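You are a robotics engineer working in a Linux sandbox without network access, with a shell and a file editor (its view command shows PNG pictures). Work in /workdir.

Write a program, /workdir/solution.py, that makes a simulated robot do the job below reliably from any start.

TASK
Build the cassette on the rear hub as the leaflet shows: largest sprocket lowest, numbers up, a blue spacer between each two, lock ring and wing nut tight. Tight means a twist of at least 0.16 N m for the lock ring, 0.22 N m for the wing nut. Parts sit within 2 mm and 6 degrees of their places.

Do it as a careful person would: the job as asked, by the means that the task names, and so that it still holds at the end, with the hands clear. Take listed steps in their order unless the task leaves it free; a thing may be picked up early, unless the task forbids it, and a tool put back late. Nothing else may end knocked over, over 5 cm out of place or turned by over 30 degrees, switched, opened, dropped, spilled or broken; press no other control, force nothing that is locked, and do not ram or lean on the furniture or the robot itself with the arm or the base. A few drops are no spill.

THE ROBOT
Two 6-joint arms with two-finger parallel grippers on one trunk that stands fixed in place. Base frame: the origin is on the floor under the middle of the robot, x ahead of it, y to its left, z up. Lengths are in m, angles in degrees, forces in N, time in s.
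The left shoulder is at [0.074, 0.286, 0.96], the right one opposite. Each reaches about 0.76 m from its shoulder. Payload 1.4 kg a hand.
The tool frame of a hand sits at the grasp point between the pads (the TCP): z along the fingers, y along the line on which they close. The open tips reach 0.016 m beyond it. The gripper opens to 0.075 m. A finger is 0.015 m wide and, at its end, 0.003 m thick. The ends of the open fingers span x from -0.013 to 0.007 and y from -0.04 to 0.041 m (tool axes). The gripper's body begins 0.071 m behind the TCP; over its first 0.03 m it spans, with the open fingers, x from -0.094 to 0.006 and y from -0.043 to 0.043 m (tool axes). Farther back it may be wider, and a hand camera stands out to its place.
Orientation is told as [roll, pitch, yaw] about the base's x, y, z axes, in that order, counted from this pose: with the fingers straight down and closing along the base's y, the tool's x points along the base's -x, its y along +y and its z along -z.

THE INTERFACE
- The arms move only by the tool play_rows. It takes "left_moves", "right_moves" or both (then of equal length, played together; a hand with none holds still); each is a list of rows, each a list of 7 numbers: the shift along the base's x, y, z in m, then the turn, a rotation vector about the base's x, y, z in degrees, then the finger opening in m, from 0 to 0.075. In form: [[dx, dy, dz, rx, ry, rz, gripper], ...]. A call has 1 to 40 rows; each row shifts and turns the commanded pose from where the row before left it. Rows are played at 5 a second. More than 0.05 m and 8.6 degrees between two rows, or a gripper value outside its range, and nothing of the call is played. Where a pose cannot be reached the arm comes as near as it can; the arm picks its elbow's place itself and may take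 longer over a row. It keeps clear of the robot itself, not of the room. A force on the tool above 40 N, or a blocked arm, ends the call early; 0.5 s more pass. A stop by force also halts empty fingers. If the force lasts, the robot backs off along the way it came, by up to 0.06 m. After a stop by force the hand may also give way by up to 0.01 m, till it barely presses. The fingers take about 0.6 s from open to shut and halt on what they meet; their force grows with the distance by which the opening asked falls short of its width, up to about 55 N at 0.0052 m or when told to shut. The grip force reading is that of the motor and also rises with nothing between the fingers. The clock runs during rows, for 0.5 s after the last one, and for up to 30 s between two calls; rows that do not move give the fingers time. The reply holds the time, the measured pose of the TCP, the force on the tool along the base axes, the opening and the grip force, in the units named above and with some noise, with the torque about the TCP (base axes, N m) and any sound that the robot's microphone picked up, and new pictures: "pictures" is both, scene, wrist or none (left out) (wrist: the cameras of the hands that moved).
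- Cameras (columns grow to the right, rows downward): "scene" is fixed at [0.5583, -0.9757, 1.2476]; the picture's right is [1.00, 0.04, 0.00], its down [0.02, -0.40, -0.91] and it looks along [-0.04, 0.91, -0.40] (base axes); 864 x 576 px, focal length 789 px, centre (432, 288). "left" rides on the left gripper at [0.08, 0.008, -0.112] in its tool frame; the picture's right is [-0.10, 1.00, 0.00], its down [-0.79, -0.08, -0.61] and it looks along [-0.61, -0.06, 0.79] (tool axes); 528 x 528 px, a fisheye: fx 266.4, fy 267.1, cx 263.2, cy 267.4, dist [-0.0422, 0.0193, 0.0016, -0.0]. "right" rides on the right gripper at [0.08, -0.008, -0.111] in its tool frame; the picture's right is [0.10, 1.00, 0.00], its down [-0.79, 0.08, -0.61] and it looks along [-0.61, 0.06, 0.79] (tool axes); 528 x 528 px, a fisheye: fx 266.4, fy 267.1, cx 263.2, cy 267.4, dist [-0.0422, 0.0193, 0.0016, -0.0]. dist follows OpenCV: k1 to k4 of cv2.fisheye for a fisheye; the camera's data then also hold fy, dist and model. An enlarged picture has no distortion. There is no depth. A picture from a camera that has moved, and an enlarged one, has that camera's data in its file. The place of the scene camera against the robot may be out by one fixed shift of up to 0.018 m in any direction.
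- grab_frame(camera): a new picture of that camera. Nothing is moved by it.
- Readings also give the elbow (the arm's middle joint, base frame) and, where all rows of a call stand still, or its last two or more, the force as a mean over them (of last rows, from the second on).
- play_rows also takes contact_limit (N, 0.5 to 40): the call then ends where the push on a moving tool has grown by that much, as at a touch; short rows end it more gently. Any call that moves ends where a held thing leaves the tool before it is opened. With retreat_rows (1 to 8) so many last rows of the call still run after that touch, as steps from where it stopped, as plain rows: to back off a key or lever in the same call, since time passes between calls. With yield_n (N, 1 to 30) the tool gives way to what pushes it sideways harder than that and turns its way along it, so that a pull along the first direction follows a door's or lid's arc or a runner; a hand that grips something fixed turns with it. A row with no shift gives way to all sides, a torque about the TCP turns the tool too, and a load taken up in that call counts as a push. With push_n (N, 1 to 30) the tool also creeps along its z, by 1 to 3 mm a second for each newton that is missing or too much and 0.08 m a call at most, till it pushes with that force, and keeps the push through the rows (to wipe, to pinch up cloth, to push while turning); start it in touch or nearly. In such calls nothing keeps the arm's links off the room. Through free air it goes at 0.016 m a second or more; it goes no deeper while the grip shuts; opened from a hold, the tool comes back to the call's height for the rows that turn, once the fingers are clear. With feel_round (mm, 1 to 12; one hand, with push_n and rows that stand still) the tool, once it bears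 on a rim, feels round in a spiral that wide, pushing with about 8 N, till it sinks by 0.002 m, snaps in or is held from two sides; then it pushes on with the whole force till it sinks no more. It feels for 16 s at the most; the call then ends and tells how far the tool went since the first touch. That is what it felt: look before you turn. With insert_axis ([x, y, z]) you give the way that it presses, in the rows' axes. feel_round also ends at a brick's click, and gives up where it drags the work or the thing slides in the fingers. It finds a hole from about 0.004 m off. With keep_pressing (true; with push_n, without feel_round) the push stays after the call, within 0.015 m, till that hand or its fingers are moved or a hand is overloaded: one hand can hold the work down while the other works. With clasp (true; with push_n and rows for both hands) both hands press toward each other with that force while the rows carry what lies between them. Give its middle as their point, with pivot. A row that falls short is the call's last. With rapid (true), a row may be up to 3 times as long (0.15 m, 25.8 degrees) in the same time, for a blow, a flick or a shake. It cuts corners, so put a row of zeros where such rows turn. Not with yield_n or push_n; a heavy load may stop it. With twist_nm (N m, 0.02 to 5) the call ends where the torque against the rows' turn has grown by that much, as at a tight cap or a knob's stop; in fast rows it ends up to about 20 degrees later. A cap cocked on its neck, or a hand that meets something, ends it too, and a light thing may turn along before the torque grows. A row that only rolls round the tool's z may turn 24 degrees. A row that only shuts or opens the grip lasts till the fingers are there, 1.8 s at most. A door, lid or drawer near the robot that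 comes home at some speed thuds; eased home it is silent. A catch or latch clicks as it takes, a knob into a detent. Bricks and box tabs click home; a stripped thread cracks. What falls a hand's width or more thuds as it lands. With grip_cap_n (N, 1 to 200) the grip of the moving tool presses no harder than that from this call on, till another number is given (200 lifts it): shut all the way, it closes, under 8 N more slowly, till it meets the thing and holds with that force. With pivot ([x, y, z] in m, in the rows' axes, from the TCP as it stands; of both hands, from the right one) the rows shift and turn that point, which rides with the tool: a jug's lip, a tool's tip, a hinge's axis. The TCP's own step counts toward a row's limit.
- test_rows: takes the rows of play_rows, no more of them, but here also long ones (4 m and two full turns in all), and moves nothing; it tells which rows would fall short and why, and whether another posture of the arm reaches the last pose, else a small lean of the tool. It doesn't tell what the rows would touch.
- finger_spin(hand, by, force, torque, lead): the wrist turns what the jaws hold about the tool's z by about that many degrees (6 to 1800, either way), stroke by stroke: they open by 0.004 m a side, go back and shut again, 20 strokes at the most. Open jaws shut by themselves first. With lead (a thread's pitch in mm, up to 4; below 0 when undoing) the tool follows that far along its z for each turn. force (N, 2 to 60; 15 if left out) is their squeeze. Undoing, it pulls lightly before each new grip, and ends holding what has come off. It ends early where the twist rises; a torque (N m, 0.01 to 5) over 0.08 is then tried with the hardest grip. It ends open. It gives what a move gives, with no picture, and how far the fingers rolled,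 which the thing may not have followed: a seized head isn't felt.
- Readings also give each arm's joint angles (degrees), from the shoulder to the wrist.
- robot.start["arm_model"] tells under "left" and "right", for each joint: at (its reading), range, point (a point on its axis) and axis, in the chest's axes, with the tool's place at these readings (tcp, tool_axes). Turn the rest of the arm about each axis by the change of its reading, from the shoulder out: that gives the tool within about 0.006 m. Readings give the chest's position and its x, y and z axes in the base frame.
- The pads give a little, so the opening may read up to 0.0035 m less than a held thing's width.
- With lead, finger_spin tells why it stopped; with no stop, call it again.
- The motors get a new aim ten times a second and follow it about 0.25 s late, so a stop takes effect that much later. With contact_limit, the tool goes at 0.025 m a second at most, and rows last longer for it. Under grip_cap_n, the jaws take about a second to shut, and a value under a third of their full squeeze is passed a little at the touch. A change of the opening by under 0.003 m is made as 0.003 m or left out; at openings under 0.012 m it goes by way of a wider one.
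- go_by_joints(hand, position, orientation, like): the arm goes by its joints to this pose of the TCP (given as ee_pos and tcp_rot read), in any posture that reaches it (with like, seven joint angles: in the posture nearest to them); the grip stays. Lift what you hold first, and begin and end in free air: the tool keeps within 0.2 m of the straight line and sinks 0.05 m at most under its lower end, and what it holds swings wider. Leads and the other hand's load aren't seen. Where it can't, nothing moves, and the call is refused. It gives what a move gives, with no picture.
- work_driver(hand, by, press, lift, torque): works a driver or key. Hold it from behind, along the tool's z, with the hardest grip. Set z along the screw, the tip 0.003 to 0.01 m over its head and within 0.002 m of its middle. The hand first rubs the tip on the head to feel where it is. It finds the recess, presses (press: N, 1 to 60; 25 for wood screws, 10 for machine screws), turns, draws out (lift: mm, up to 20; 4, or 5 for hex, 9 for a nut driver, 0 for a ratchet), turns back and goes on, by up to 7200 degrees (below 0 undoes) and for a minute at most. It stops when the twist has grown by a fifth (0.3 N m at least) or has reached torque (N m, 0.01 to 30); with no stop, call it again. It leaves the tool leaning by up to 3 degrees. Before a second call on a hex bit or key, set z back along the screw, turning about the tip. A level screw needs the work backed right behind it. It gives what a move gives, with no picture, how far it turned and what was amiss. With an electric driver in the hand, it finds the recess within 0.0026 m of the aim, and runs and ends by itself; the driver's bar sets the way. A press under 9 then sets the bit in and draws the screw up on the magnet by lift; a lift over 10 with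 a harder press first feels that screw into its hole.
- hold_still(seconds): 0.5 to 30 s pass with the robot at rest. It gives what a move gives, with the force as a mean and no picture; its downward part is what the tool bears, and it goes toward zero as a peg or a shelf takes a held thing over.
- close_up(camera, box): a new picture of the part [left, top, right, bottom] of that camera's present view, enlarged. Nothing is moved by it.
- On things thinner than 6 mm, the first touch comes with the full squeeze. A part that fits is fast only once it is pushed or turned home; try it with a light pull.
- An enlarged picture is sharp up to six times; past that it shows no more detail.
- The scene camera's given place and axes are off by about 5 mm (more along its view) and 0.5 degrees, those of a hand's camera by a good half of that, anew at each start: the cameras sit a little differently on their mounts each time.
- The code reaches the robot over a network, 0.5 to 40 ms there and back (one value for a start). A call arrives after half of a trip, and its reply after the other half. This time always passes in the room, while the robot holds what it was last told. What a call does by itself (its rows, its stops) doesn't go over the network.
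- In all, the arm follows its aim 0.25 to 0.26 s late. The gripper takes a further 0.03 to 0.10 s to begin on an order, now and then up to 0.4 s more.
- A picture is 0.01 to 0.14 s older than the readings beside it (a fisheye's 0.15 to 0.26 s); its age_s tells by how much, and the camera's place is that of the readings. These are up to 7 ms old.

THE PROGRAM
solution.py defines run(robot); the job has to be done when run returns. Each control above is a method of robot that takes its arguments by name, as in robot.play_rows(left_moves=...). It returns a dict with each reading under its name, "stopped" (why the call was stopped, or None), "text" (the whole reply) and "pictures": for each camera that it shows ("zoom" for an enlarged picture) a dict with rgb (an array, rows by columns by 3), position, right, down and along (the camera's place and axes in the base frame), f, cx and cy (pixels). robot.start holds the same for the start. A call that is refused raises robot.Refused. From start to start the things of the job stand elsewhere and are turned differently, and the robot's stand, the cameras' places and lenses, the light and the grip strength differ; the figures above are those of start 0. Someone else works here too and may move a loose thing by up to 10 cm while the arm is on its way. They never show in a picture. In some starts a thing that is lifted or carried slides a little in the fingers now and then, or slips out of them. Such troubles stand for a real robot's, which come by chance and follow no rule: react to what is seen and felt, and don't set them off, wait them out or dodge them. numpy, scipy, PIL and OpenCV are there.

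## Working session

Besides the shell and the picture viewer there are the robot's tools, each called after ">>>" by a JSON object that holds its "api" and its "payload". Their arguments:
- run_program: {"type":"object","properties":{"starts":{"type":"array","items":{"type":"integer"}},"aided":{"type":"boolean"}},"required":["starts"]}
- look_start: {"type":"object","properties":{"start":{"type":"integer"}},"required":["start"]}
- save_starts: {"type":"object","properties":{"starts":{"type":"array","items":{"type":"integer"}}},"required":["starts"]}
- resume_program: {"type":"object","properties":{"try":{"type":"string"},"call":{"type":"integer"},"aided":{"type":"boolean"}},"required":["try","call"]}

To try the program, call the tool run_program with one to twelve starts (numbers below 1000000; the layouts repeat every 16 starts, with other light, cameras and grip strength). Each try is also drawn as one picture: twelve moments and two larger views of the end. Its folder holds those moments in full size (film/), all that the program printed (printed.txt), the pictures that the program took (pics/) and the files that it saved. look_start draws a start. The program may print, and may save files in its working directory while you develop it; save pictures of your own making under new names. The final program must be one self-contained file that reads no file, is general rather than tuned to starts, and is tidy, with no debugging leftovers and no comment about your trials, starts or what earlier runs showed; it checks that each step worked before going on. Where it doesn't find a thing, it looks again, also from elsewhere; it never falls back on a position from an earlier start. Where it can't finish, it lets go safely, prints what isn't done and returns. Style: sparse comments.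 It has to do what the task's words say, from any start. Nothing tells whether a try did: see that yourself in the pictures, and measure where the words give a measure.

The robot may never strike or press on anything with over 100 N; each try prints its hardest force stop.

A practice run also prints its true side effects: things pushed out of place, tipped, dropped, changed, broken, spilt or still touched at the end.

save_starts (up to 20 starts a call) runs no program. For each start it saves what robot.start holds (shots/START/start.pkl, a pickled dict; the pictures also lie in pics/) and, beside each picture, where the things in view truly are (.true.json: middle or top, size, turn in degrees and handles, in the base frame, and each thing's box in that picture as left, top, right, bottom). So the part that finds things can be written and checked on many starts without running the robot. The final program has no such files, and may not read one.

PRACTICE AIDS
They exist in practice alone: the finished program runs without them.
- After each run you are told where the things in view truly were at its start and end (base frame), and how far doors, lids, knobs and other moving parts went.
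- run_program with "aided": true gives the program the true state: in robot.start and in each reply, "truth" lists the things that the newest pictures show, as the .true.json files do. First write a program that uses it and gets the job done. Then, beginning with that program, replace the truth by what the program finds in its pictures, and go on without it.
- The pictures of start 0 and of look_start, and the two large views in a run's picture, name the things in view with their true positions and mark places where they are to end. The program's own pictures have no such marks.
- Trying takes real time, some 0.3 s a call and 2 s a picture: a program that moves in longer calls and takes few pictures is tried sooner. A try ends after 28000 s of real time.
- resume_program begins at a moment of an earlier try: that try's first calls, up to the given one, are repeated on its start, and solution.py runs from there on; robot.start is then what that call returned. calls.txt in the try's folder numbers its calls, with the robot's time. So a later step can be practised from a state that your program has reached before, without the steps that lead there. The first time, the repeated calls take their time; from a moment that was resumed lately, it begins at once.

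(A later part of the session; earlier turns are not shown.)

```bash
cd /workdir && cat src/f_bench.py src/g_hold.py src/h_job.py
```

```text
# ---------------------------------------------------------------- the bench and what is on it

TABLE, STANDS = 0.74, 0.021
CELL, GOOD = 0.25, 0.5
CELLS = [np.array([x, y, TABLE + STANDS]) for y in (0.42, 0.17, -0.08, -0.33) for x in (0.31, 0.56)]


class Bench:
    def __init__(self, robot):
        self.arms = {name: Arm(robot, name) for name in HANDS}
        self.parts, self.built, self.stands, self.loose = all_parts(), [], [], []
        self.hub = self.post = self.hub_by_readings = None

    @property
    def table(self):
        return TABLE if self.hub is None else self.hub.p[2] - HUB_HEIGHT

    def stack(self):
        """The hub with what is on it."""
        bodies = [Placed(body, self.hub.inv @ part.pose) for part in self.built[-4:] for body in part.shape.bodies]
        lowest = [Placed(part.shape.bodies[0], self.hub.inv @ part.pose) for part in self.built[:-4][:1]]
        return Shape([*AXLE, *FREEHUB, *bodies, *([] if lowest else FLANGE)], BARREL + lowest)

    def room(self, arm, without=None, alone=False):
        balls = np.zeros((0, 4)) if alone else balls_of(self.arms[OTHER[arm.name]])
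        if self.hub is None:
            return Room(TABLE + HUB_HEIGHT + AXLE_TOP + 0.01, [], balls)
        x, y, z = self.hub.p
        posts = self.stands + [(x, y, r * MM, z + low * MM, z + high * MM) for r, low, high in
                               ((5, 0, 28), (17.5, -38, 0), (30, -130, -38), (82, -150, -130))]
        for points in [p.pose @ p.hull for p in self.parts if p.pose is not None and p is not without] + self.loose:
            middle = points.mean(0)
            posts.append((*middle[:2], np.hypot(*(points - middle)[:, :2].T).max(), points[:, 2].min(), points[:, 2].max()))
        return Room(self.table, posts, balls)

    def go(self, arm, goal):
        """Moves through free air; the other arm makes way if it has to."""
        arm.rest_aim()
        way = self.room(arm).route(arm, goal)
        if way is None:
            self.park(self.arms[OTHER[arm.name]])
            way = self.room(arm).route(arm, goal) or self.room(arm).route(arm, goal, 0.008)
        if way is None:
            raise Failed(f"the {arm.name} arm has no clear way")
        arm.follow(way)

    def park(self, arm):
        bearing = 35 * SIDE[arm.name]
        goal = Pose(arm.base + 0.28 * heading(bearing) + 0.08 * Z, attitude(bearing, 15))
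        arm.rest_aim()
        way = self.room(arm).route(arm, goal) or self.room(arm).route(arm, goal, 0.005)
        if way is None:
            raise Failed(f"the {arm.name} arm cannot make way")
        arm.follow(way)

    def look_down_on(self, point, again=0):
        arm = min(self.arms.values(), key=lambda arm: norm(point - arm.base))
        room = self.room(arm, alone=True)
        for pose in lookouts(arm, point, [0.38], range(70 - 10 * again, 30, -5), [(0, 25, -25)[again % 3]], [12]):
            spare, gap = room.fits(arm, pose, OPEN)
            if spare > 6 and gap > 0.025:
                self.go(arm, pose)
                return arm
        return None

    def taken(self, part, pose):
        return any(norm((other.pose @ other.middle - pose @ part.middle)[:2]) < other.radius + part.radius / 2 + 5 * MM
                   for other in self.parts if other.pose is not None and other not in self.built)

    def scan(self, cell, wanted, again):
        """Looks over a cell for the wanted parts; gives the places where the hub may stand."""
        arm = self.look_down_on(cell, again)
        if arm is None:
            return []
        if arm.mount_score < 0.55:
            arm.calibrate()
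        kinds, spots, feet, seen = [part.name for part in self.parts], [], [], []
        for dx, dy in itertools.product((-CELL / 4, CELL / 4), repeat=2):
            point = np.array([cell[0] + dx, cell[1] + dy, self.table])
            view = overhead(arm.close_up(point + 0.02 * Z + 0.125 * RING, 0), point + 0.015 * Z, 0.15)
            feet += green_feet(view, point + 0.015 * Z)
            for part in {part.name: part for part in wanted}.values():
                for stand in [part.stand] + [3 * MM] * (again > 0 and part.stand > 10 * MM):
                    spots += [(*spot, part) for spot in part.spots(view, point + stand * Z, kinds.count(part.name))]
        missed, read, pose = [], arm.read, arm.pose
        for _, guesses, kind in sorted(spots, key=lambda spot: -spot[0]):
            part, at = next((p for p in wanted if p.name == kind.name and p.pose is None), None), guesses[0] @ kind.middle
            if part is None or self.taken(part, guesses[0]) or any(k is kind and norm(p - at) < 0.015 for k, p in missed):
                continue
            view = arm.close_up(at, part.shape.radius + 0.018)
            fit = part.find([view], guesses, 0.018, 3, [arm.blind()])
            if fit.score > GOOD and part.has_colour(view, fit.pose):
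                part.pose = fit.pose
                seen.append((part, arm.pose.inv @ fit.pose))
            else:
                missed.append((kind, at))
        for part, held in seen:
            if part.height < 5 * MM and part.pose.tilt < 6:
                arm.learn_tilt(arm.pose @ held, 0.04 / part.radius)
        for part, held in seen:
            part.pose = arm.pose @ held
        return [(misfit, arm.corrected(read) @ pose.inv @ foot) for misfit, foot in feet]

    def survey(self, near=None):
        """Finds the hub and each part whose place is not known, going over the bench up to three times."""
        for again in range(3):
            feet = []
            for cell in CELLS if near is None else sorted(CELLS, key=lambda cell: norm(cell - near)):
                wanted = [part for part in self.parts if part.pose is None]
                if wanted or self.hub is None and not any(misfit < 0.012 for misfit, _ in feet):
                    feet += self.scan(cell, wanted, again)
            for _, guess in sorted(feet, key=lambda foot: foot[0])[:4]:
                if self.hub is None:
                    self.find_hub(guess)
            lost = [part.name for part in self.parts if part.pose is None] + ["hub"] * (self.hub is None)
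            if not lost:
                return
        raise Failed("cannot find the " + ", ".join(lost))

    def choose_post(self, point):
        """A pose from which the left camera sees all of a hub whose top is at this point."""
        eye = self.arms["left"]
        room = self.room(eye, alone=True)
        for pose in lookouts(eye, point - 0.04 * Z, (0.3, 0.34, 0.38), (45, 40, 35), (-20, 0, 25), [12]):
            spare, gap = room.fits(eye, pose, OPEN)
            if spare > 6 and gap > 0.015:
                return pose
        return None

    def hub_views(self, hub):
        eye = self.arms["left"]
        return [eye.close_up(hub @ np.array([[0, 0, AXLE_TOP], [0, 0, -0.045]]), 0.03),
                eye.close_up(hub @ (0.08 * RING + FOOT.high * Z), 0.01)]

    def find_hub(self, guess):
        eye, post = self.arms["left"], self.choose_post(guess.p)
        if post is None:
            return
        self.go(eye, post)
        views, blind = self.hub_views(guess), [eye.blind()]
        turns = [guess.turned(Z * (quarter + turn)) for quarter in (0, 90) for turn in range(-9, 10, 3)]
        foot = locate(views[1:], Shape([FOOT], BARREL), turns, 0.03, (1, 1, 3), blind, tries=5).pose
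        fits = [locate(views, HUB, [foot @ flat(0 * Z, a)], 0.008, (3, 3, 2), blind) for a in (0, 180)]
        fit = max(fits, key=lambda fit: fit.score + 2 * agreement(views[0], RIBS, fit.pose, blind))
        if fit.score > 0.4:
            self.post, self.hub_by_readings = eye.aim, eye.read @ eye.pose.inv @ fit.pose
            self.hub = eye.learn_tilt(fit.pose, 0.3)


# ---------------------------------------------------------------- ways to hold a part

TIP_WIDTH, PAD = 11.8 * MM, np.array([0.5, 0, 11.5]) * MM


class Hold:
    """tool: the tool's pose in the part's frame. width: of what lies between the pads.

    under: how far the fingers reach below the part.
    """

    def __init__(self, tool, width, force=25, clear=7 * MM, under=None):
        self.tool, self.width, self.force, self.opening = tool, width, force, min(OPEN, width + 2 * clear)
        self.under, self.by_faces = under or -(tool @ CORNER)[2], under is not None


def leaning(turn, lean, at, depth):
    """A tool pose with a level closing line, whose pads pass through a point and reach so deep under it."""
    slope = max(sin(lean) / cos(lean), 1e-3)
    back = depth * slope
    front = min(depth / slope, TIP_WIDTH / cos(lean) - back)
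    R = attitude(turn, lean)
    return Pose(at - heading(turn) * (front - back) / 2 - depth * Z - R @ CORNER, R)


def is_wide(part):
    return part.radius > OPEN / 2


def cross_hold(part, turn, lean, dip=0.0):
    """Across the part, from above; dip is how far the fingertips may reach below it."""
    width, R = 2 * part.radius, attitude(turn, lean)
    if part.name == "sleeve":
        return Hold(Pose(19 * MM * Z - R @ PAD, R), width)
    if part.name == "wing nut":
        height, width = (17 * MM, 2 * part.shape.radius) if turn % 180 else (9 * MM, width)
        return Hold(Pose(height * Z - R @ PAD, R), width)
    if part.name == "lock ring":
        return Hold(leaning(turn, lean, 6 * MM * Z, 3.5 * MM), width - 1.5 * MM)
    return Hold(leaning(turn, lean, MM * Z, MM + dip), width * (cos(10) if isinstance(part, Sprocket) else 1))


def bore_hold(part, side, lean, dip):
    """With the right-hand finger in the bore and the other one at the rim."""
    inner, outer = (16.2 * MM, part.radius * cos(10)) if isinstance(part, Sprocket) else (17.6 * MM, part.radius)
    return Hold(leaning(side - 90, lean, heading(side) * (inner + outer) / 2 + MM * Z, MM + dip), outer - inner, 25, 5 * MM)


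def face_hold(part, turn):
    """By the two faces, from the side."""
    depth = min(0.022, part.radius - 0.025)
    at = Z * part.height / 2 - heading(turn) * (part.radius - depth + CORNER[2])
    return Hold(Pose(at, attitude(turn, 90, 90)), part.height, 200, 5.5 * MM, 12 * MM)


def holds_from_above(part, lean, dip):
    if is_wide(part):
        return [bore_hold(part, side, lean, dip) for side in range(0, 360, 20)]
    if isinstance(part, Sprocket):
        return [cross_hold(part, turn, lean, dip) for turn in range(10, 360, 20)]
    return [cross_hold(part, turn, lean, dip) for turn in range(0, 360, 90 if part.name == "wing nut" else 10)]


def strain(arm, pose):
    q, spare = inverse(arm.base, pose)
    return max(0, 18 - spare) * 2 + 0.15 * abs(q[4]) + 0.04 * abs(q[5]) if spare > 5 else np.inf


def easiest(arm, room, choices):
    """Of (poses, opening, label), the clear one that strains the arm least: (strain, label)."""
    rated = [(max(strain(arm, pose) for pose in choice[0]), choice) for choice in choices]
    for cost, (poses, opening, label) in sorted(rated, key=lambda r: r[0]):
        if cost < np.inf and all(room.fits(arm, pose, opening)[1] > 2 * MM for pose in poses):
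            return cost, label
    return np.inf, None


# ---------------------------------------------------------------- fetching a part

ABOVE = 0.045


class Carrier(Bench):
    """The arms disagree by millimetres, so each keeps its own pose of the hub: its site."""

    def __init__(self, robot):
        super().__init__(robot)
        self.arm = self.part = self.hold = self.held = self.source = self.last_seen = None
        self.yaw, self.slant, self.sites, self.clearings = 0.0, 0.0, {}, []

    @property
    def site(self):
        return self.sites.get(self.arm.name, self.hub)

    def dip(self):
        """How far the fingertips may reach below the part where it lies."""
        part = self.part
        if not part.raised:
            return 0.0
        if is_wide(part):
            return 4.5 * MM
        return 2 * MM if part.name == "spacer" else 2.5 * MM if part.seat > -4 * MM or part.disturbed else 3 * MM

    def best_grasp(self, pose, onward, senses=(1,)):
        """The easiest way to take the part at a pose and go on with it: (arm, pose, hold, how), or None."""
        part, dip, best = self.part, self.dip(), (np.inf, None)
        for lean, arm in itertools.product(range(28 if is_wide(part) else 16, 77, 4), self.arms.values()):
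            if lean < best[0]:
                room = self.room(arm, part, alone=True)
                if norm(pose.p[:2] - self.hub.p[:2]) > 0.03:
                    room.table = (pose @ part.hull)[:, 2].min() - dip - 3 * MM
                grasps = [(way, hold) for way in part.either_way_up(pose) for sense in senses
                          for hold in holds_from_above(part, sense * lean, dip)]
                cost, grasp = easiest(arm, room, [([way @ hold.tool, (way @ hold.tool).shifted(ABOVE * Z)], hold.opening,
                                                   (way, hold)) for way, hold in grasps])
                if grasp:
                    more, how = onward(arm, *grasp)
                    best = min(best, (lean + max(cost, more), (arm, *grasp, how)), key=lambda b: b[0])
        return best[1]

    def onto_hub(self, arm, _, hold):
        """The strain of holding the part over the hub, and its turn and slant there."""
        part = self.part
        turns = np.arange(0, 360, SPLINE if isinstance(part, Sprocket) else 10)
        for slant in (0,) if part.mouth or hold.by_faces else range(0, 25, 6):
            tool = Pose(R=rot(-slant * hold.tool.R[:, 1])) @ hold.tool
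            choices = [([self.hub @ flat(z * Z, yaw) @ tool for z in (ABOVE, part.mouth + 6 * MM)], hold.opening, yaw)
                       for yaw in turns]
            cost, yaw = easiest(arm, Room(self.table, [], []), choices)
            if cost < np.inf:
                return cost + slant + (25 if slant and not is_wide(part) else 0), (yaw, slant)
        return np.inf, None

    def plan(self):
        """Chooses arm and hold for bringing the part to the hub; tells whether there are any."""
        grasp = self.best_grasp(self.part.pose, self.onto_hub)
        if grasp:
            self.arm, self.part.pose, self.hold, (self.yaw, self.slant) = grasp
        return grasp is not None

    def move_within_reach(self):
        """Puts the part down again, turned or where another one lay, so that an arm can bring it to the hub."""
        part = self.part
        middle = part.pose @ part.middle
        for turn, place in itertools.product((0, 50, -50, 100, -100, 150, -150), [middle] + self.clearings):
            move = flat(np.r_[place[:2], 0], turn) @ Pose(np.r_[-middle[:2], 0])

            def onward(arm, pose, hold):
                tool = move @ pose @ hold.tool
                return easiest(arm, self.room(arm, part, alone=True), [([tool, tool.shifted(ABOVE * Z)], hold.opening, 0)])

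            senses = (1, -1) if isinstance(part, Tall) else (1,)
            grasp = self.best_grasp(move @ part.pose, self.onto_hub) and self.best_grasp(part.pose, onward, senses)
            if grasp:
                self.arm, part.pose, self.hold, _ = grasp
                self.pick()
                return self.put_down(move @ self.source)
        raise Failed(f"no arm can bring the {part.name} to the hub")

    def find_again(self):
        """Finds the part from above the place where it was seen."""
        arm, part = self.arm, self.part
        view = arm.close_up(part.pose @ part.hull, 0.035)
        for radius, tilt in ((0.016, 3), (0.035, 10)):
            fit = part.find([view], part.turned(part.pose, 15), radius, tilt, [arm.blind()])
            if fit.score > GOOD and part.has_colour(view, fit.pose):
                twins = [p for p in self.parts if p.name == part.name and p.pose is not None and p not in self.built]
                min(twins, key=lambda p: norm(p.pose.p - fit.pose.p)).pose = part.pose
                part.pose = part.nearest(fit.pose, part.pose)
                return
        self.lose_sight()
        raise Failed(f"the {part.name} is not where it was")

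    def lose_sight(self):
        part = self.part
        self.last_seen, part.pose, part.disturbed, part.raised = part.pose.p, None, True, False

    def look_closely(self, pose, radius, tilt):
        arm, part = self.arm, self.part
        view = arm.close_up(pose @ part.hull, radius + 3 * MM)
        return locate([view], part.shape, [pose], radius, (tilt, tilt, 2 if part.period else 0.01), [arm.blind()])

    def pick(self):
        arm, part, hold = self.arm, self.part, self.hold
        arm.grip(hold.opening)
        self.go(arm, (part.pose @ hold.tool).shifted(ABOVE * Z))
        self.find_again()
        on_stand = part.raised and not part.disturbed
        if on_stand and part.pose.tilt < 6:
            part.pose = arm.learn_tilt(part.pose, 0.04 / part.radius)
        arm.glide((part.pose @ hold.tool).shifted(0.012 * Z))
        fit = self.look_closely(part.pose, 5 * MM, 2)
        log('close', '%.2f' % fit.score, brief(part.pose.inv @ fit.pose))
        if fit.score < GOOD:
            raise Failed(f"the {part.name} has moved")
        part.pose = self.source = fit.pose
        tool = part.pose @ hold.tool
        if part.raised or part.height > 5 * MM:
            arm.settle(tool, along=1.0 * MM, tries=8)
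        else:
            arm.settle(tool.shifted(3 * MM * Z), along=1.0 * MM)
            arm.glide(bent(arm.base, tool, -2.5 * Z, tool.p), 0.06)
        self.held = arm.pose.inv @ part.pose
        arm.grip(0, hold.force)
        if abs(arm.width + 1.5 * MM - hold.width) > 5 * MM:
            raise Failed(f"the fingers missed the {part.name}")
        if on_stand:
            self.stands.append((*part.pose.p[:2], part.radius, 0, part.pose.p[2]))
        elif not part.disturbed:
            self.clearings.append(part.pose @ part.middle)
        self.lose_sight()
        arm.load = self.held @ part.hull
        arm.glide(tool.shifted(ABOVE * Z), 0.3)
        self.see_held(arm.close_up(arm.pose @ arm.load, 8 * MM), [])

    def put_down(self, pose):
        """Sets the held part down at a pose."""
        arm, part, tool = self.arm, self.part, pose @ self.held.inv
        self.go(arm, tool.shifted(ABOVE * Z))
        arm.settle(tool.shifted(3 * MM * Z), 1.0 * MM, 1.5 * MM)
        arm.glide(tool, 0.1)
        part.pose, part.raised = arm.pose @ self.held, any(norm(pose.p[:2] - stand[:2]) < MM for stand in self.stands)
        self.stands = [stand for stand in self.stands if norm(pose.p[:2] - stand[:2]) > MM]
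        arm.release(self.hold.opening)
        arm.glide(tool.shifted(ABOVE * Z))

    def see_held(self, view, others):
        """Finds how the part sits in the fingers."""
        arm, part = self.arm, self.part
        guess, slack, others = arm.pose @ self.held, (4, 4, 2 if part.period else 0.01), [arm.blind(), *others]
        fit = locate([view], part.shape, [guess], 4 * MM, slack, others)
        if fit.score < 0.6:
            swung = [guess.turned(a * arm.pose.R[:, 1], arm.pose @ PAD) for a in range(-15, 16, 3)]
            fit = max(fit, locate([view], part.shape, swung, 6 * MM, slack, others, tries=8), key=lambda fit: fit.score)
        log('  held', '%.2f' % fit.score, brief(guess.inv @ fit.pose), 'w %.1f' % (arm.width * 1000), 'corner', (fit.pose.inv @ arm.pose @ CORNER) * 1000)
        if fit.score < 0.4:
            raise Failed(f"the {part.name} is not in the fingers")
        self.held = arm.pose.inv @ fit.pose

    def tool_for(self, pose):
        """The tool's pose that brings the held part to a pose in the hub's frame."""
        return self.site @ pose @ self.held.inv

    def see_site(self, view, radius, pose):
        """Finds the hub with the working hand's camera, past the part at this pose."""
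        arm, slack = self.arm, 2 if radius > 8 * MM else 0.5
        fit = locate([view], self.stack(), [self.site], radius, [slack] * 3, [arm.blind(), (self.part.shape, pose)], tries=5)
        log('  site', '%.2f' % fit.score, brief(self.site.inv @ fit.pose))
        if fit.score < 0.3:
            raise Failed("the hub is not where it was")
        self.sites[arm.name] = fit.pose

    def sight(self, radius=5 * MM):
        """The held part's pose in the hub's frame."""
        arm = self.arm
        arm.rest()
        view = arm.close_up(np.vstack([arm.pose @ arm.load, self.site @ HEAD]), radius)
        self.see_held(view, [(self.stack(), self.site)])
        self.see_site(view, radius, arm.pose @ self.held)
        log('    at', brief(self.site.inv @ arm.pose @ self.held), arm.force)
        return self.site.inv @ arm.pose @ self.held

    def at(self, height):
        pose = flat(height * Z, self.yaw)
        return pose @ Pose(R=rot(-self.slant * self.hold.tool.R[:, 1])) if self.slant else pose

    def bring(self):
        self.go(self.arm, self.tool_for(self.at(ABOVE)))
        self.sight(0.012 if self.arm.name in self.sites else 0.03)
```

```bash
cd /workdir && cat src/i_fit.py src/j_wide.py src/k_screw.py src/m_build.py
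```

```text
# ---------------------------------------------------------------- putting a part on the hub

def ramp(first, *legs):
    """Rows of numbers that run from one set to the next; a leg ends with its count of rows."""
    rows = [first]
    for *values, count in legs:
        rows += list(np.linspace(rows[-1], values, count + 1)[1:])
    return rows[1:]


class Fitter(Carrier):
    def floor(self, radius):
        """The height of the topmost fitted part that reaches beyond a radius."""
        return max((p.seat + p.height for p in self.built if p.radius > radius), default=-1.0)

    def pushing(self, pose, force):
        """Where to send the tool so that the part, held back at a pose, pushes with a force; both in the hub's frame."""
        return bent(self.arm.base, self.tool_for(pose), self.site.R @ force, self.site @ pose.p)

    def hook(self, out, tilt, bias):
        """Dips one side of the bore past the mouth, draws it out against the wall there and levels it."""
        def tool(back, height, share, pull, press):
            pose = self.at(self.part.mouth + height * MM).shifted(bias - back * MM * out)
            return self.pushing(pose.turned(share * tilt * np.cross(out, Z)), pull * out - press * Z)

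        self.arm.settle(tool(4, 6, 1, 0, 0), 1.2 * MM, 3 * MM, 3)
        self.arm.trace([tool(*row) for row in ramp(
            (4, 5, 1, 0, 0), (4, 0, 1, 0, 0, 2), (4, 0, 1, 0, 2, 3), (0, 0, 1, 0, 2, 3), (0, 0, 1, 2.5, 2, 3),
            (0, -1, 0.4, 2.5, 2, 4), (0, -2, 0, 1.5, 2, 3), (0, -4, 0, 0, 2, 4))])

    def press(self, height):
        """Presses the part down from a height, rocking it a little."""
        self.arm.trace([self.pushing(self.at(height).turned(rock * axis), -force * Z) for force, rock, axis in
                        [(2, 0, X), (3, 0, X)] + [(4, 1.2, axis) for axis in RING] + [(4, 0, X), (2, 0, X)]])

    def slide_on(self, sight, out):
        """Gets the held part's bore over the mouth and lowers it as far as there is room for the fingers."""
        arm, part, bias = self.arm, self.part, np.zeros(3)
        under = self.hold.under if self.hold.by_faces else -(self.held.inv @ CORNER)[2]
        lowest = max(part.seat, self.floor(part.radius + MM) + under)
        deep, most = max(part.mouth - 2.5 * MM, lowest + 1.3 * MM), 3.5 if lowest > part.mouth - 4 * MM else 9
        arm.glide(self.tool_for(self.at(part.mouth + 0.011)))
        sight()
        for attempt in range(10):
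            self.hook(out, min(most + 1.5 * (attempt % 2), 7 + 2 * (attempt % 3)), bias)
            found = sight()
            if deep < found.p[2] < part.mouth + 0.7 * MM and norm(found.p[:2]) < 1.2 * MM or deep < found.p[2] < part.mouth - MM:
                self.press(found.p[2])
                found = sight()
            if found.p[2] < deep and found.tilt < 5:
                arm.glide(self.tool_for(self.at(lowest + MM)), 0.3)
                arm.settle(arm.target, 3 * MM, 2 * MM, 3)
                return
            log('  MISS', attempt)
            bias = np.clip(0.7 * bias - 0.5 * found.p * [1, 1, 0], -2.5 * MM, 2.5 * MM)
            arm.glide(self.tool_for(self.at(part.mouth + 8 * MM)), 0.15)
        raise Failed(f"the {part.name} does not go on")

    def set_on(self):
        """Lowers a threaded part level onto its thread."""
        arm, part = self.arm, self.part
        for attempt in range(6):
            arm.glide(self.tool_for(self.at(part.mouth + 8 * MM)))
            for _ in range(4):
                if norm(self.sight().p[:2]) < 0.8 * MM:
                    break
                arm.settle(self.tool_for(self.at(part.mouth + 5 * MM)), 0.7 * MM, 2 * MM, 3)
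            arm.trace([self.pushing(self.at(part.mouth + height * MM), -press * Z)
                       for height, press in ramp((4, 0), (0, 0, 3), (0, 2.5, 4), (0, 1, 2))])
            found = self.sight()
            if found.p[2] < part.mouth + 1.3 * MM and norm(found.p[:2]) < 1.5 * MM:
                return
            log('  MISS', attempt)
        raise Failed(f"the {part.name} does not go on")

    def let_go(self):
        arm = self.arm
        arm.release(self.hold.opening)
        arm.glide(arm.target.shifted(Z * (self.tool_for(self.at(ABOVE + 0.01)).p[2] - arm.target.p[2])), 0.4)

    def watch(self):
        eye = self.arms["left"]
        if eye.opening < 0.06:
            eye.grip(OPEN)
        if norm(eye.aim.p - self.post.p) > MM:
            self.go(eye, eye.corrected(self.post))

    def observe(self, guesses, radius, slack):
        """The part's pose in the hub's frame, as the left camera sees it from its post, or None."""
        eye, arm, part, stack = self.arms["left"], self.arms["right"], self.part, self.stack()
        arm.rest()
        eye.rest()
        hub = eye.pose @ eye.read.inv @ self.hub_by_readings
        view = eye.close_up(hub @ np.vstack([HEAD, guesses[0] @ part.hull]), 0.01)
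        hands = [eye.blind(), (hand_shape(arm.width), hub @ self.sites.get("right", self.hub).inv @ arm.pose)]
        fit = locate([view], part.shape, [hub @ g for g in guesses], radius, slack, [*hands, (stack, hub)], tries=5)
        under = locate([view], stack, [hub], 4 * MM, (0.01, 0.01, 0.3), [*hands, (part.shape, fit.pose)], rise=0.002 * MM)
        log('  eye', '%.2f %.2f' % (fit.score, under.score), brief(under.pose.inv @ fit.pose), 'hub', (hub.inv @ under.pose).p * 1000, arm.force)
        return under.pose.inv @ fit.pose if fit.score > GOOD and part.has_colour(view, fit.pose) else None

    def on_axis(self, pose, camera=None):
        """The pose slid toward the hub's axis along the line of sight, as far as that may be out."""
        eye = self.arms["left"]
        ray = unit(pose.p - (self.hub_by_readings.inv @ (eye.read @ eye.mount).p if camera is None else camera))
        return pose.shifted(ray * np.clip(-(pose.p[:2] @ ray[:2]) / (ray[:2] @ ray[:2]), -4 * MM, 4 * MM))


# ---------------------------------------------------------------- plates wider than the jaws

class Plater(Fitter):
    """A finger in its bore keeps a plate off the freehub, so it is hung there and taken again by its faces."""

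    def hanging(self, turn, tilt=None):
        """The plate as it hangs on the axle or leans on the stack, low side toward a turn in the hub's frame."""
        tilt = tilt or np.degrees(np.arcsin(np.clip(-self.floor(0.03) / (self.part.radius + 9 * MM), 0, sin(47.5))))
        return flat(6 * MM * heading(turn) - 0.13 * MM * tilt * Z, self.yaw).turned(tilt * heading(turn + 90))

    def plan_side(self):
        """The way, in the hub's frame, that the hand which takes the hanging part is to point."""
        arm, part = self.arms["right"], self.part
        ahead = azimuth(self.hub.p - arm.base) - self.hub.yaw
        if not is_wide(part):
            return (ahead + azimuth(self.hub.p - self.arms["left"].base) - self.hub.yaw) / 2
        choices = [([self.hub @ pose @ face_hold(part, turn - self.yaw).tool
                     for pose in (self.hanging(turn), flat(0 * Z, self.yaw))], 0.03, turn)
                   for turn in ahead + np.arange(-20, 51, 5)]
        turn = easiest(arm, Room(self.table, [], []), choices)[1]
        if turn is None:
            raise Failed("the right hand cannot lie level at the hub")
        return turn

    def hang(self):
        arm, side = self.arm, self.plan_side()
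        goal = self.at(self.hold.under + (3 + 12 * sin(self.slant)) * MM).shifted(5.5 * MM * heading(side))
        arm.glide(self.tool_for(goal.shifted(8 * MM * Z)))
        self.sight()
        arm.settle(self.tool_for(goal), 1.2 * MM)
        self.let_go()
        self.slant = 0.0
        return self.hanging(side)

    def follow_plate(self):
        """The pose, in the hub's frame, of the plate that the right hand holds by its faces."""
        self.arm.rest()
        guess = self.site.inv @ self.arm.pose @ self.held
        found = self.observe([guess], 6 * MM, (4, 4, 3)) or self.observe(
            [guess.turned(tilt * axis) for axis in RING for tilt in (0, 3, 6, 9)], 0.012, (4, 4, 5))
        if found is None:
            raise Failed(f"the {self.part.name} is not in the fingers")
        self.held = self.arm.pose.inv @ self.site @ found
        return found

    def take_by_faces(self, pose):
        arm = self.arm = self.arms["right"]
        part, room = self.part, Room(self.table, [], [])
        holds = [face_hold(part, turn) for turn in range(0, 360, 5)]
        hold = self.hold = easiest(arm, room, [([self.site @ pose @ h.tool], 0.03, h) for h in holds
                                               if (pose @ h.tool).R[2, 2] < -0.6 * sin(pose.tilt)])[1]
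        if hold is None:
            raise Failed(f"the {part.name} hangs out of reach")
        self.yaw, self.slant = self.onto_hub(arm, pose, hold)[1] or (pose.yaw - wrap(pose.yaw, SPLINE), 0.0)

        def back(distance):
            return self.site @ pose @ hold.tool @ Pose(-distance * Z)

        arm.grip(0.024)
        self.loose = [self.hub @ pose @ part.hull]
        self.go(arm, back(0.075))
        self.loose = []
        for radius, distance in ((0.015 if "right" in self.sites else 0.03, 0.035), (6 * MM, 0)):
            self.see_site(arm.close_up(self.site @ HEAD, radius + 0.01), radius, self.site @ pose)
            arm.settle(back(distance), 2.5 * MM, 3 * MM)
        arm.grip(0, hold.force)
        log('  w %.1f' % (arm.width * 1000))
        self.held = arm.pose.inv @ self.site @ pose
        arm.load = self.held @ part.hull

    def level(self):
        """Lifts the plate off the freehub's top, levels it and turns it to the splines."""
        pose = self.follow_plate()
        clear = flat(3 * MM * unit(pose.R[:, 2] * [1, 1, 0]) + 0.012 * Z, pose.yaw)
        for start, end in ((pose, clear), (clear, self.at(0.011))):
            self.arm.follow([self.tool_for(between(start, end, t)) for t in np.linspace(0, 1, 8)], 0.6)
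            self.arm.settle(self.arm.target, 3 * MM, 3 * MM)

    def draw_out(self):
        arm = self.arm
        arm.release(self.hold.opening)
        arm.glide(arm.target @ Pose(-0.075 * Z), 0.3)

    def lay_on(self, pose):
        self.take_by_faces(pose)
        self.level()
        self.slide_on(self.follow_plate, -unit((self.at(0) @ self.hold.tool).R[:, 2] * [1, 1, 0]))
        self.follow_plate()
        self.draw_out()


# ---------------------------------------------------------------- threads

class Screwer(Plater):
    def plan_strokes(self):
        """The arm and lean for the longest strokes, and how the hand points at their ends, in the hub's frame."""
        part, best = self.part, (0,)
        for arm, lean in itertools.product(self.arms.values(), range(10, 61, 5)):
            ahead, tool, half = azimuth(self.hub.p - arm.base) - self.hub.yaw, cross_hold(part, 0, lean).tool, 0
            while half < 95 and inverse(arm.base, self.hub @ flat(part.seat * Z, ahead + half + 5) @ tool)[1] > 5:
                half += 5
            gain = 2 * half if part.period < 180 else 90 * ((2 * half - 5) // 90) + half / 5
            if gain > 30:
                best = max(best, (gain - lean / 2 + 30, arm, lean, ahead + half, ahead - half), key=lambda b: b[0])
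        if not best[0]:
            raise Failed(f"no arm can turn the {part.name}")
        return best[1:]

    def see_on_thread(self, pose, radius):
        """Looks between the open fingers at the part on its thread; gives its pose in the hub's frame."""
        arm, part = self.arm, self.part
        view = arm.close_up(self.site @ np.vstack([HEAD, pose @ part.hull]), radius)
        self.see_site(view, radius, self.site @ pose)
        guesses = [self.site @ turn for turn in part.turned(pose, 10)]
        fit = locate([view], part.shape, guesses, 3 * MM, (2, 2, 5), [arm.blind(), (self.stack(), self.site)])
        found = self.on_axis(self.site.inv @ part.nearest(fit.pose, self.site @ pose), self.site.inv @ view.pose.p)
        log('  thread', '%.2f' % fit.score, brief(found))
        if fit.score < 0.4 or not self.is_on_thread(found):
            raise Failed(f"the {part.name} is not on its thread")
        return flat(found.p[2] * Z, found.yaw)

    def is_on_thread(self, pose):
        return norm(pose.p[:2]) < 1.8 * MM and pose.tilt < 5 and pose.p[2] < self.part.mouth + 1.2 * MM

    def twist(self, pose, angle, rate, limit):
        """Turns the gripped part clockwise; gives how far the fingers went, and whether the twist stopped them."""
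        arm, before = self.arm, self.arm.read
        path = [self.site @ flat(pose.p - a / 360 * self.part.thread[0] * Z, pose.yaw - a) @ self.hold.tool
                for a in np.linspace(0, angle, int(angle / rate) + 2)[1:]]
        free = arm.trace(path, twist_nm=limit)
        turned = -wrap((flat(0 * Z) @ Pose(R=arm.read.R @ before.R.T)).yaw + angle / 2) + angle / 2
        log('  twist', '%.0f of %.0f' % (turned, angle), arm.stopped, arm.force, arm.torque, 'w %.1f' % (arm.width * 1000))
        return turned, not free

    def screw(self, pose):
        """Runs the part down its thread stroke by stroke and tightens it; gives its pose in the hub's frame."""
        part, (pitch, tight) = self.part, self.part.thread
        self.arm, lean, first, last = self.plan_strokes()
        arm, opening, stops, pointing = self.arm, 2 * part.shape.radius + 0.016, 0, None
        log('STROKES', arm.name, lean, first - last)

        def tool(turn, grip=0):
            return self.site @ flat(pose.p, turn - grip) @ cross_hold(part, grip, lean).tool

        arm.grip(opening)
        self.loose = [self.hub @ pose @ part.hull]
        self.go(arm, tool(first).shifted(0.03 * Z))
        self.loose = []
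        pose = self.see_on_thread(pose, 0.012 if arm.name in self.sites else 0.03)
        arm.glide(tool(first))
        for _ in range(45):
            start = first - (first - pose.yaw) % 90 if part.period == 180 else first
            if stops:
                start = start - 90 if start - 90 > last + 30 else start
            grip = int(round(start - pose.yaw)) % 360 if part.period == 180 else 0
            arm.follow([tool(turn, grip) for turn in np.linspace(pointing or first, start, 12)], 1.4)
            pose = self.see_on_thread(pose, 5 * MM)
            pose = pose if part.period == 180 else flat(pose.p, start)
            self.hold = cross_hold(part, grip, lean)
            arm.settle(self.site @ pose @ self.hold.tool, 1.3 * MM, 1.8 * MM, 3)
            arm.grip(0, 45 if stops else 22)
            angle = start - last
            turned, stopped = self.twist(pose, angle, 1.5, tight + 0.12) if stops else self.twist(pose, angle, 7, 0.15)
            arm.grip(opening)
            pointing, pose = start - turned, flat(pose.p - turned / 360 * pitch * Z, pose.yaw - turned)
            stops = stops + 1 if stopped else 0
            if stops > 2 and turned < 8 and pose.p[2] < part.seat + 1.2 * MM:
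                arm.glide(arm.target.shifted(ABOVE * Z))
                return pose
        raise Failed(f"the {part.name} does not get tight")


# ---------------------------------------------------------------- the job

class Builder(Screwer):
    def fetch(self):
        """Takes the part from where it lies and lets it go on the hub; gives the pose that it should have there."""
        part = self.part
        if not self.plan():
            self.move_within_reach()
            return None
        log('=====', part.name, self.arm.name, 'lean %.0f' % np.degrees(np.arccos(-self.hold.tool.R[2, 2])), 'yaw', self.yaw, 'slant', self.slant)
        self.pick()
        self.bring()
        if is_wide(part) or self.slant:
            return self.hang()
        if part.thread:
            self.set_on()
        else:
            self.slide_on(self.sight, unit(self.site.R.T @ (self.site.p - self.arm.base) * [1, 1, 0]))
        self.let_go()
        return self.at(part.mouth if part.thread else part.seat)

    def places_to_look(self):
        """Sets of poses that the part may have on the hub, the likeliest first."""
        part = self.part
        if self.expected:
            yield [self.expected]
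        for sides in (range(-45, 46, 9), range(54, 180, 12), range(180, 307, 12)) if not part.mouth else ():
            side, tilt = self.plan_side(), self.hanging(0).tilt
            yield [self.hanging(side + turn, tilt + more) for turn in sides for more in (-5, 0, 5, 10) if tilt + more < 53]
        yield [flat(z * Z, self.yaw).turned(10 * axis) for z in np.linspace(part.seat, part.mouth, 5) for axis in (0 * Z, *RING)]

    def inspect(self):
        """The part's pose in the hub's frame, or None if it is not on the hub."""
        self.watch()
        for guesses in self.places_to_look():
            found = self.observe(guesses, 7 * MM, (4, 4, 5))
            if found and self.on_axis(found).p[2] > self.part.seat - 2 * MM:
                return found
        return None

    def advance(self):
        """Takes the next step with the part; tells whether it is in its place."""
        part = self.part
        if part.pose is not None:
            self.expected = self.fetch()
            return False
        found = self.inspect()
        if found is None:
            log('NOT ON HUB')
            self.survey(self.last_seen)
            return False
        centred = self.on_axis(found)
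        log('SEAT', part.name, brief(centred.shifted(-part.seat * Z)))
        if part.thread and self.is_on_thread(centred):
            centred = self.screw(flat(centred.p[2] * Z, centred.yaw))
        elif part.thread or abs(centred.p[2] - part.seat) > 1.3 * MM or centred.tilt > 3.5:
            self.expected = found
            if is_wide(part):
                self.lay_on(found)
                self.expected = self.at(part.seat)
            else:
                part.pose = self.hub @ found
                part.raised = part.height < 5 * MM and found.p[2] - self.floor(part.radius) > 4.5 * MM
            return False
        part.pose = self.hub @ flat(part.seat * Z, centred.yaw)
        return True

    def free_hand(self):
        """Lets go of whatever is held, where that does no harm, and draws back."""
        arm = self.arm
        if arm is None:
            return
        arm.rest_aim()
        if len(arm.load) and self.hold.by_faces:
            return self.draw_out()
        if len(arm.load) and arm.width > self.hold.width - 8 * MM:
            at = self.site.inv @ arm.pose @ self.held
            if at.p[2] > AXLE_TOP + 5 * MM or norm(at.p[:2]) > 0.02:
                return self.put_down(self.source)
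        arm.release(max(arm.opening, self.hold.opening))
        arm.glide(arm.target.shifted(ABOVE * Z), 0.3)

    def mount(self, part):
        self.part, self.expected, failures = part, None, 0
        for _ in range(20):
            try:
                if self.advance():
                    self.built.append(part)
                    return
            except Failed as trouble:
                log('TROUBLE', trouble)
                failures += 1
                if failures > 3:
                    raise
                self.free_hand()
        raise Failed(f"the {part.name} does not stay in its place")
```

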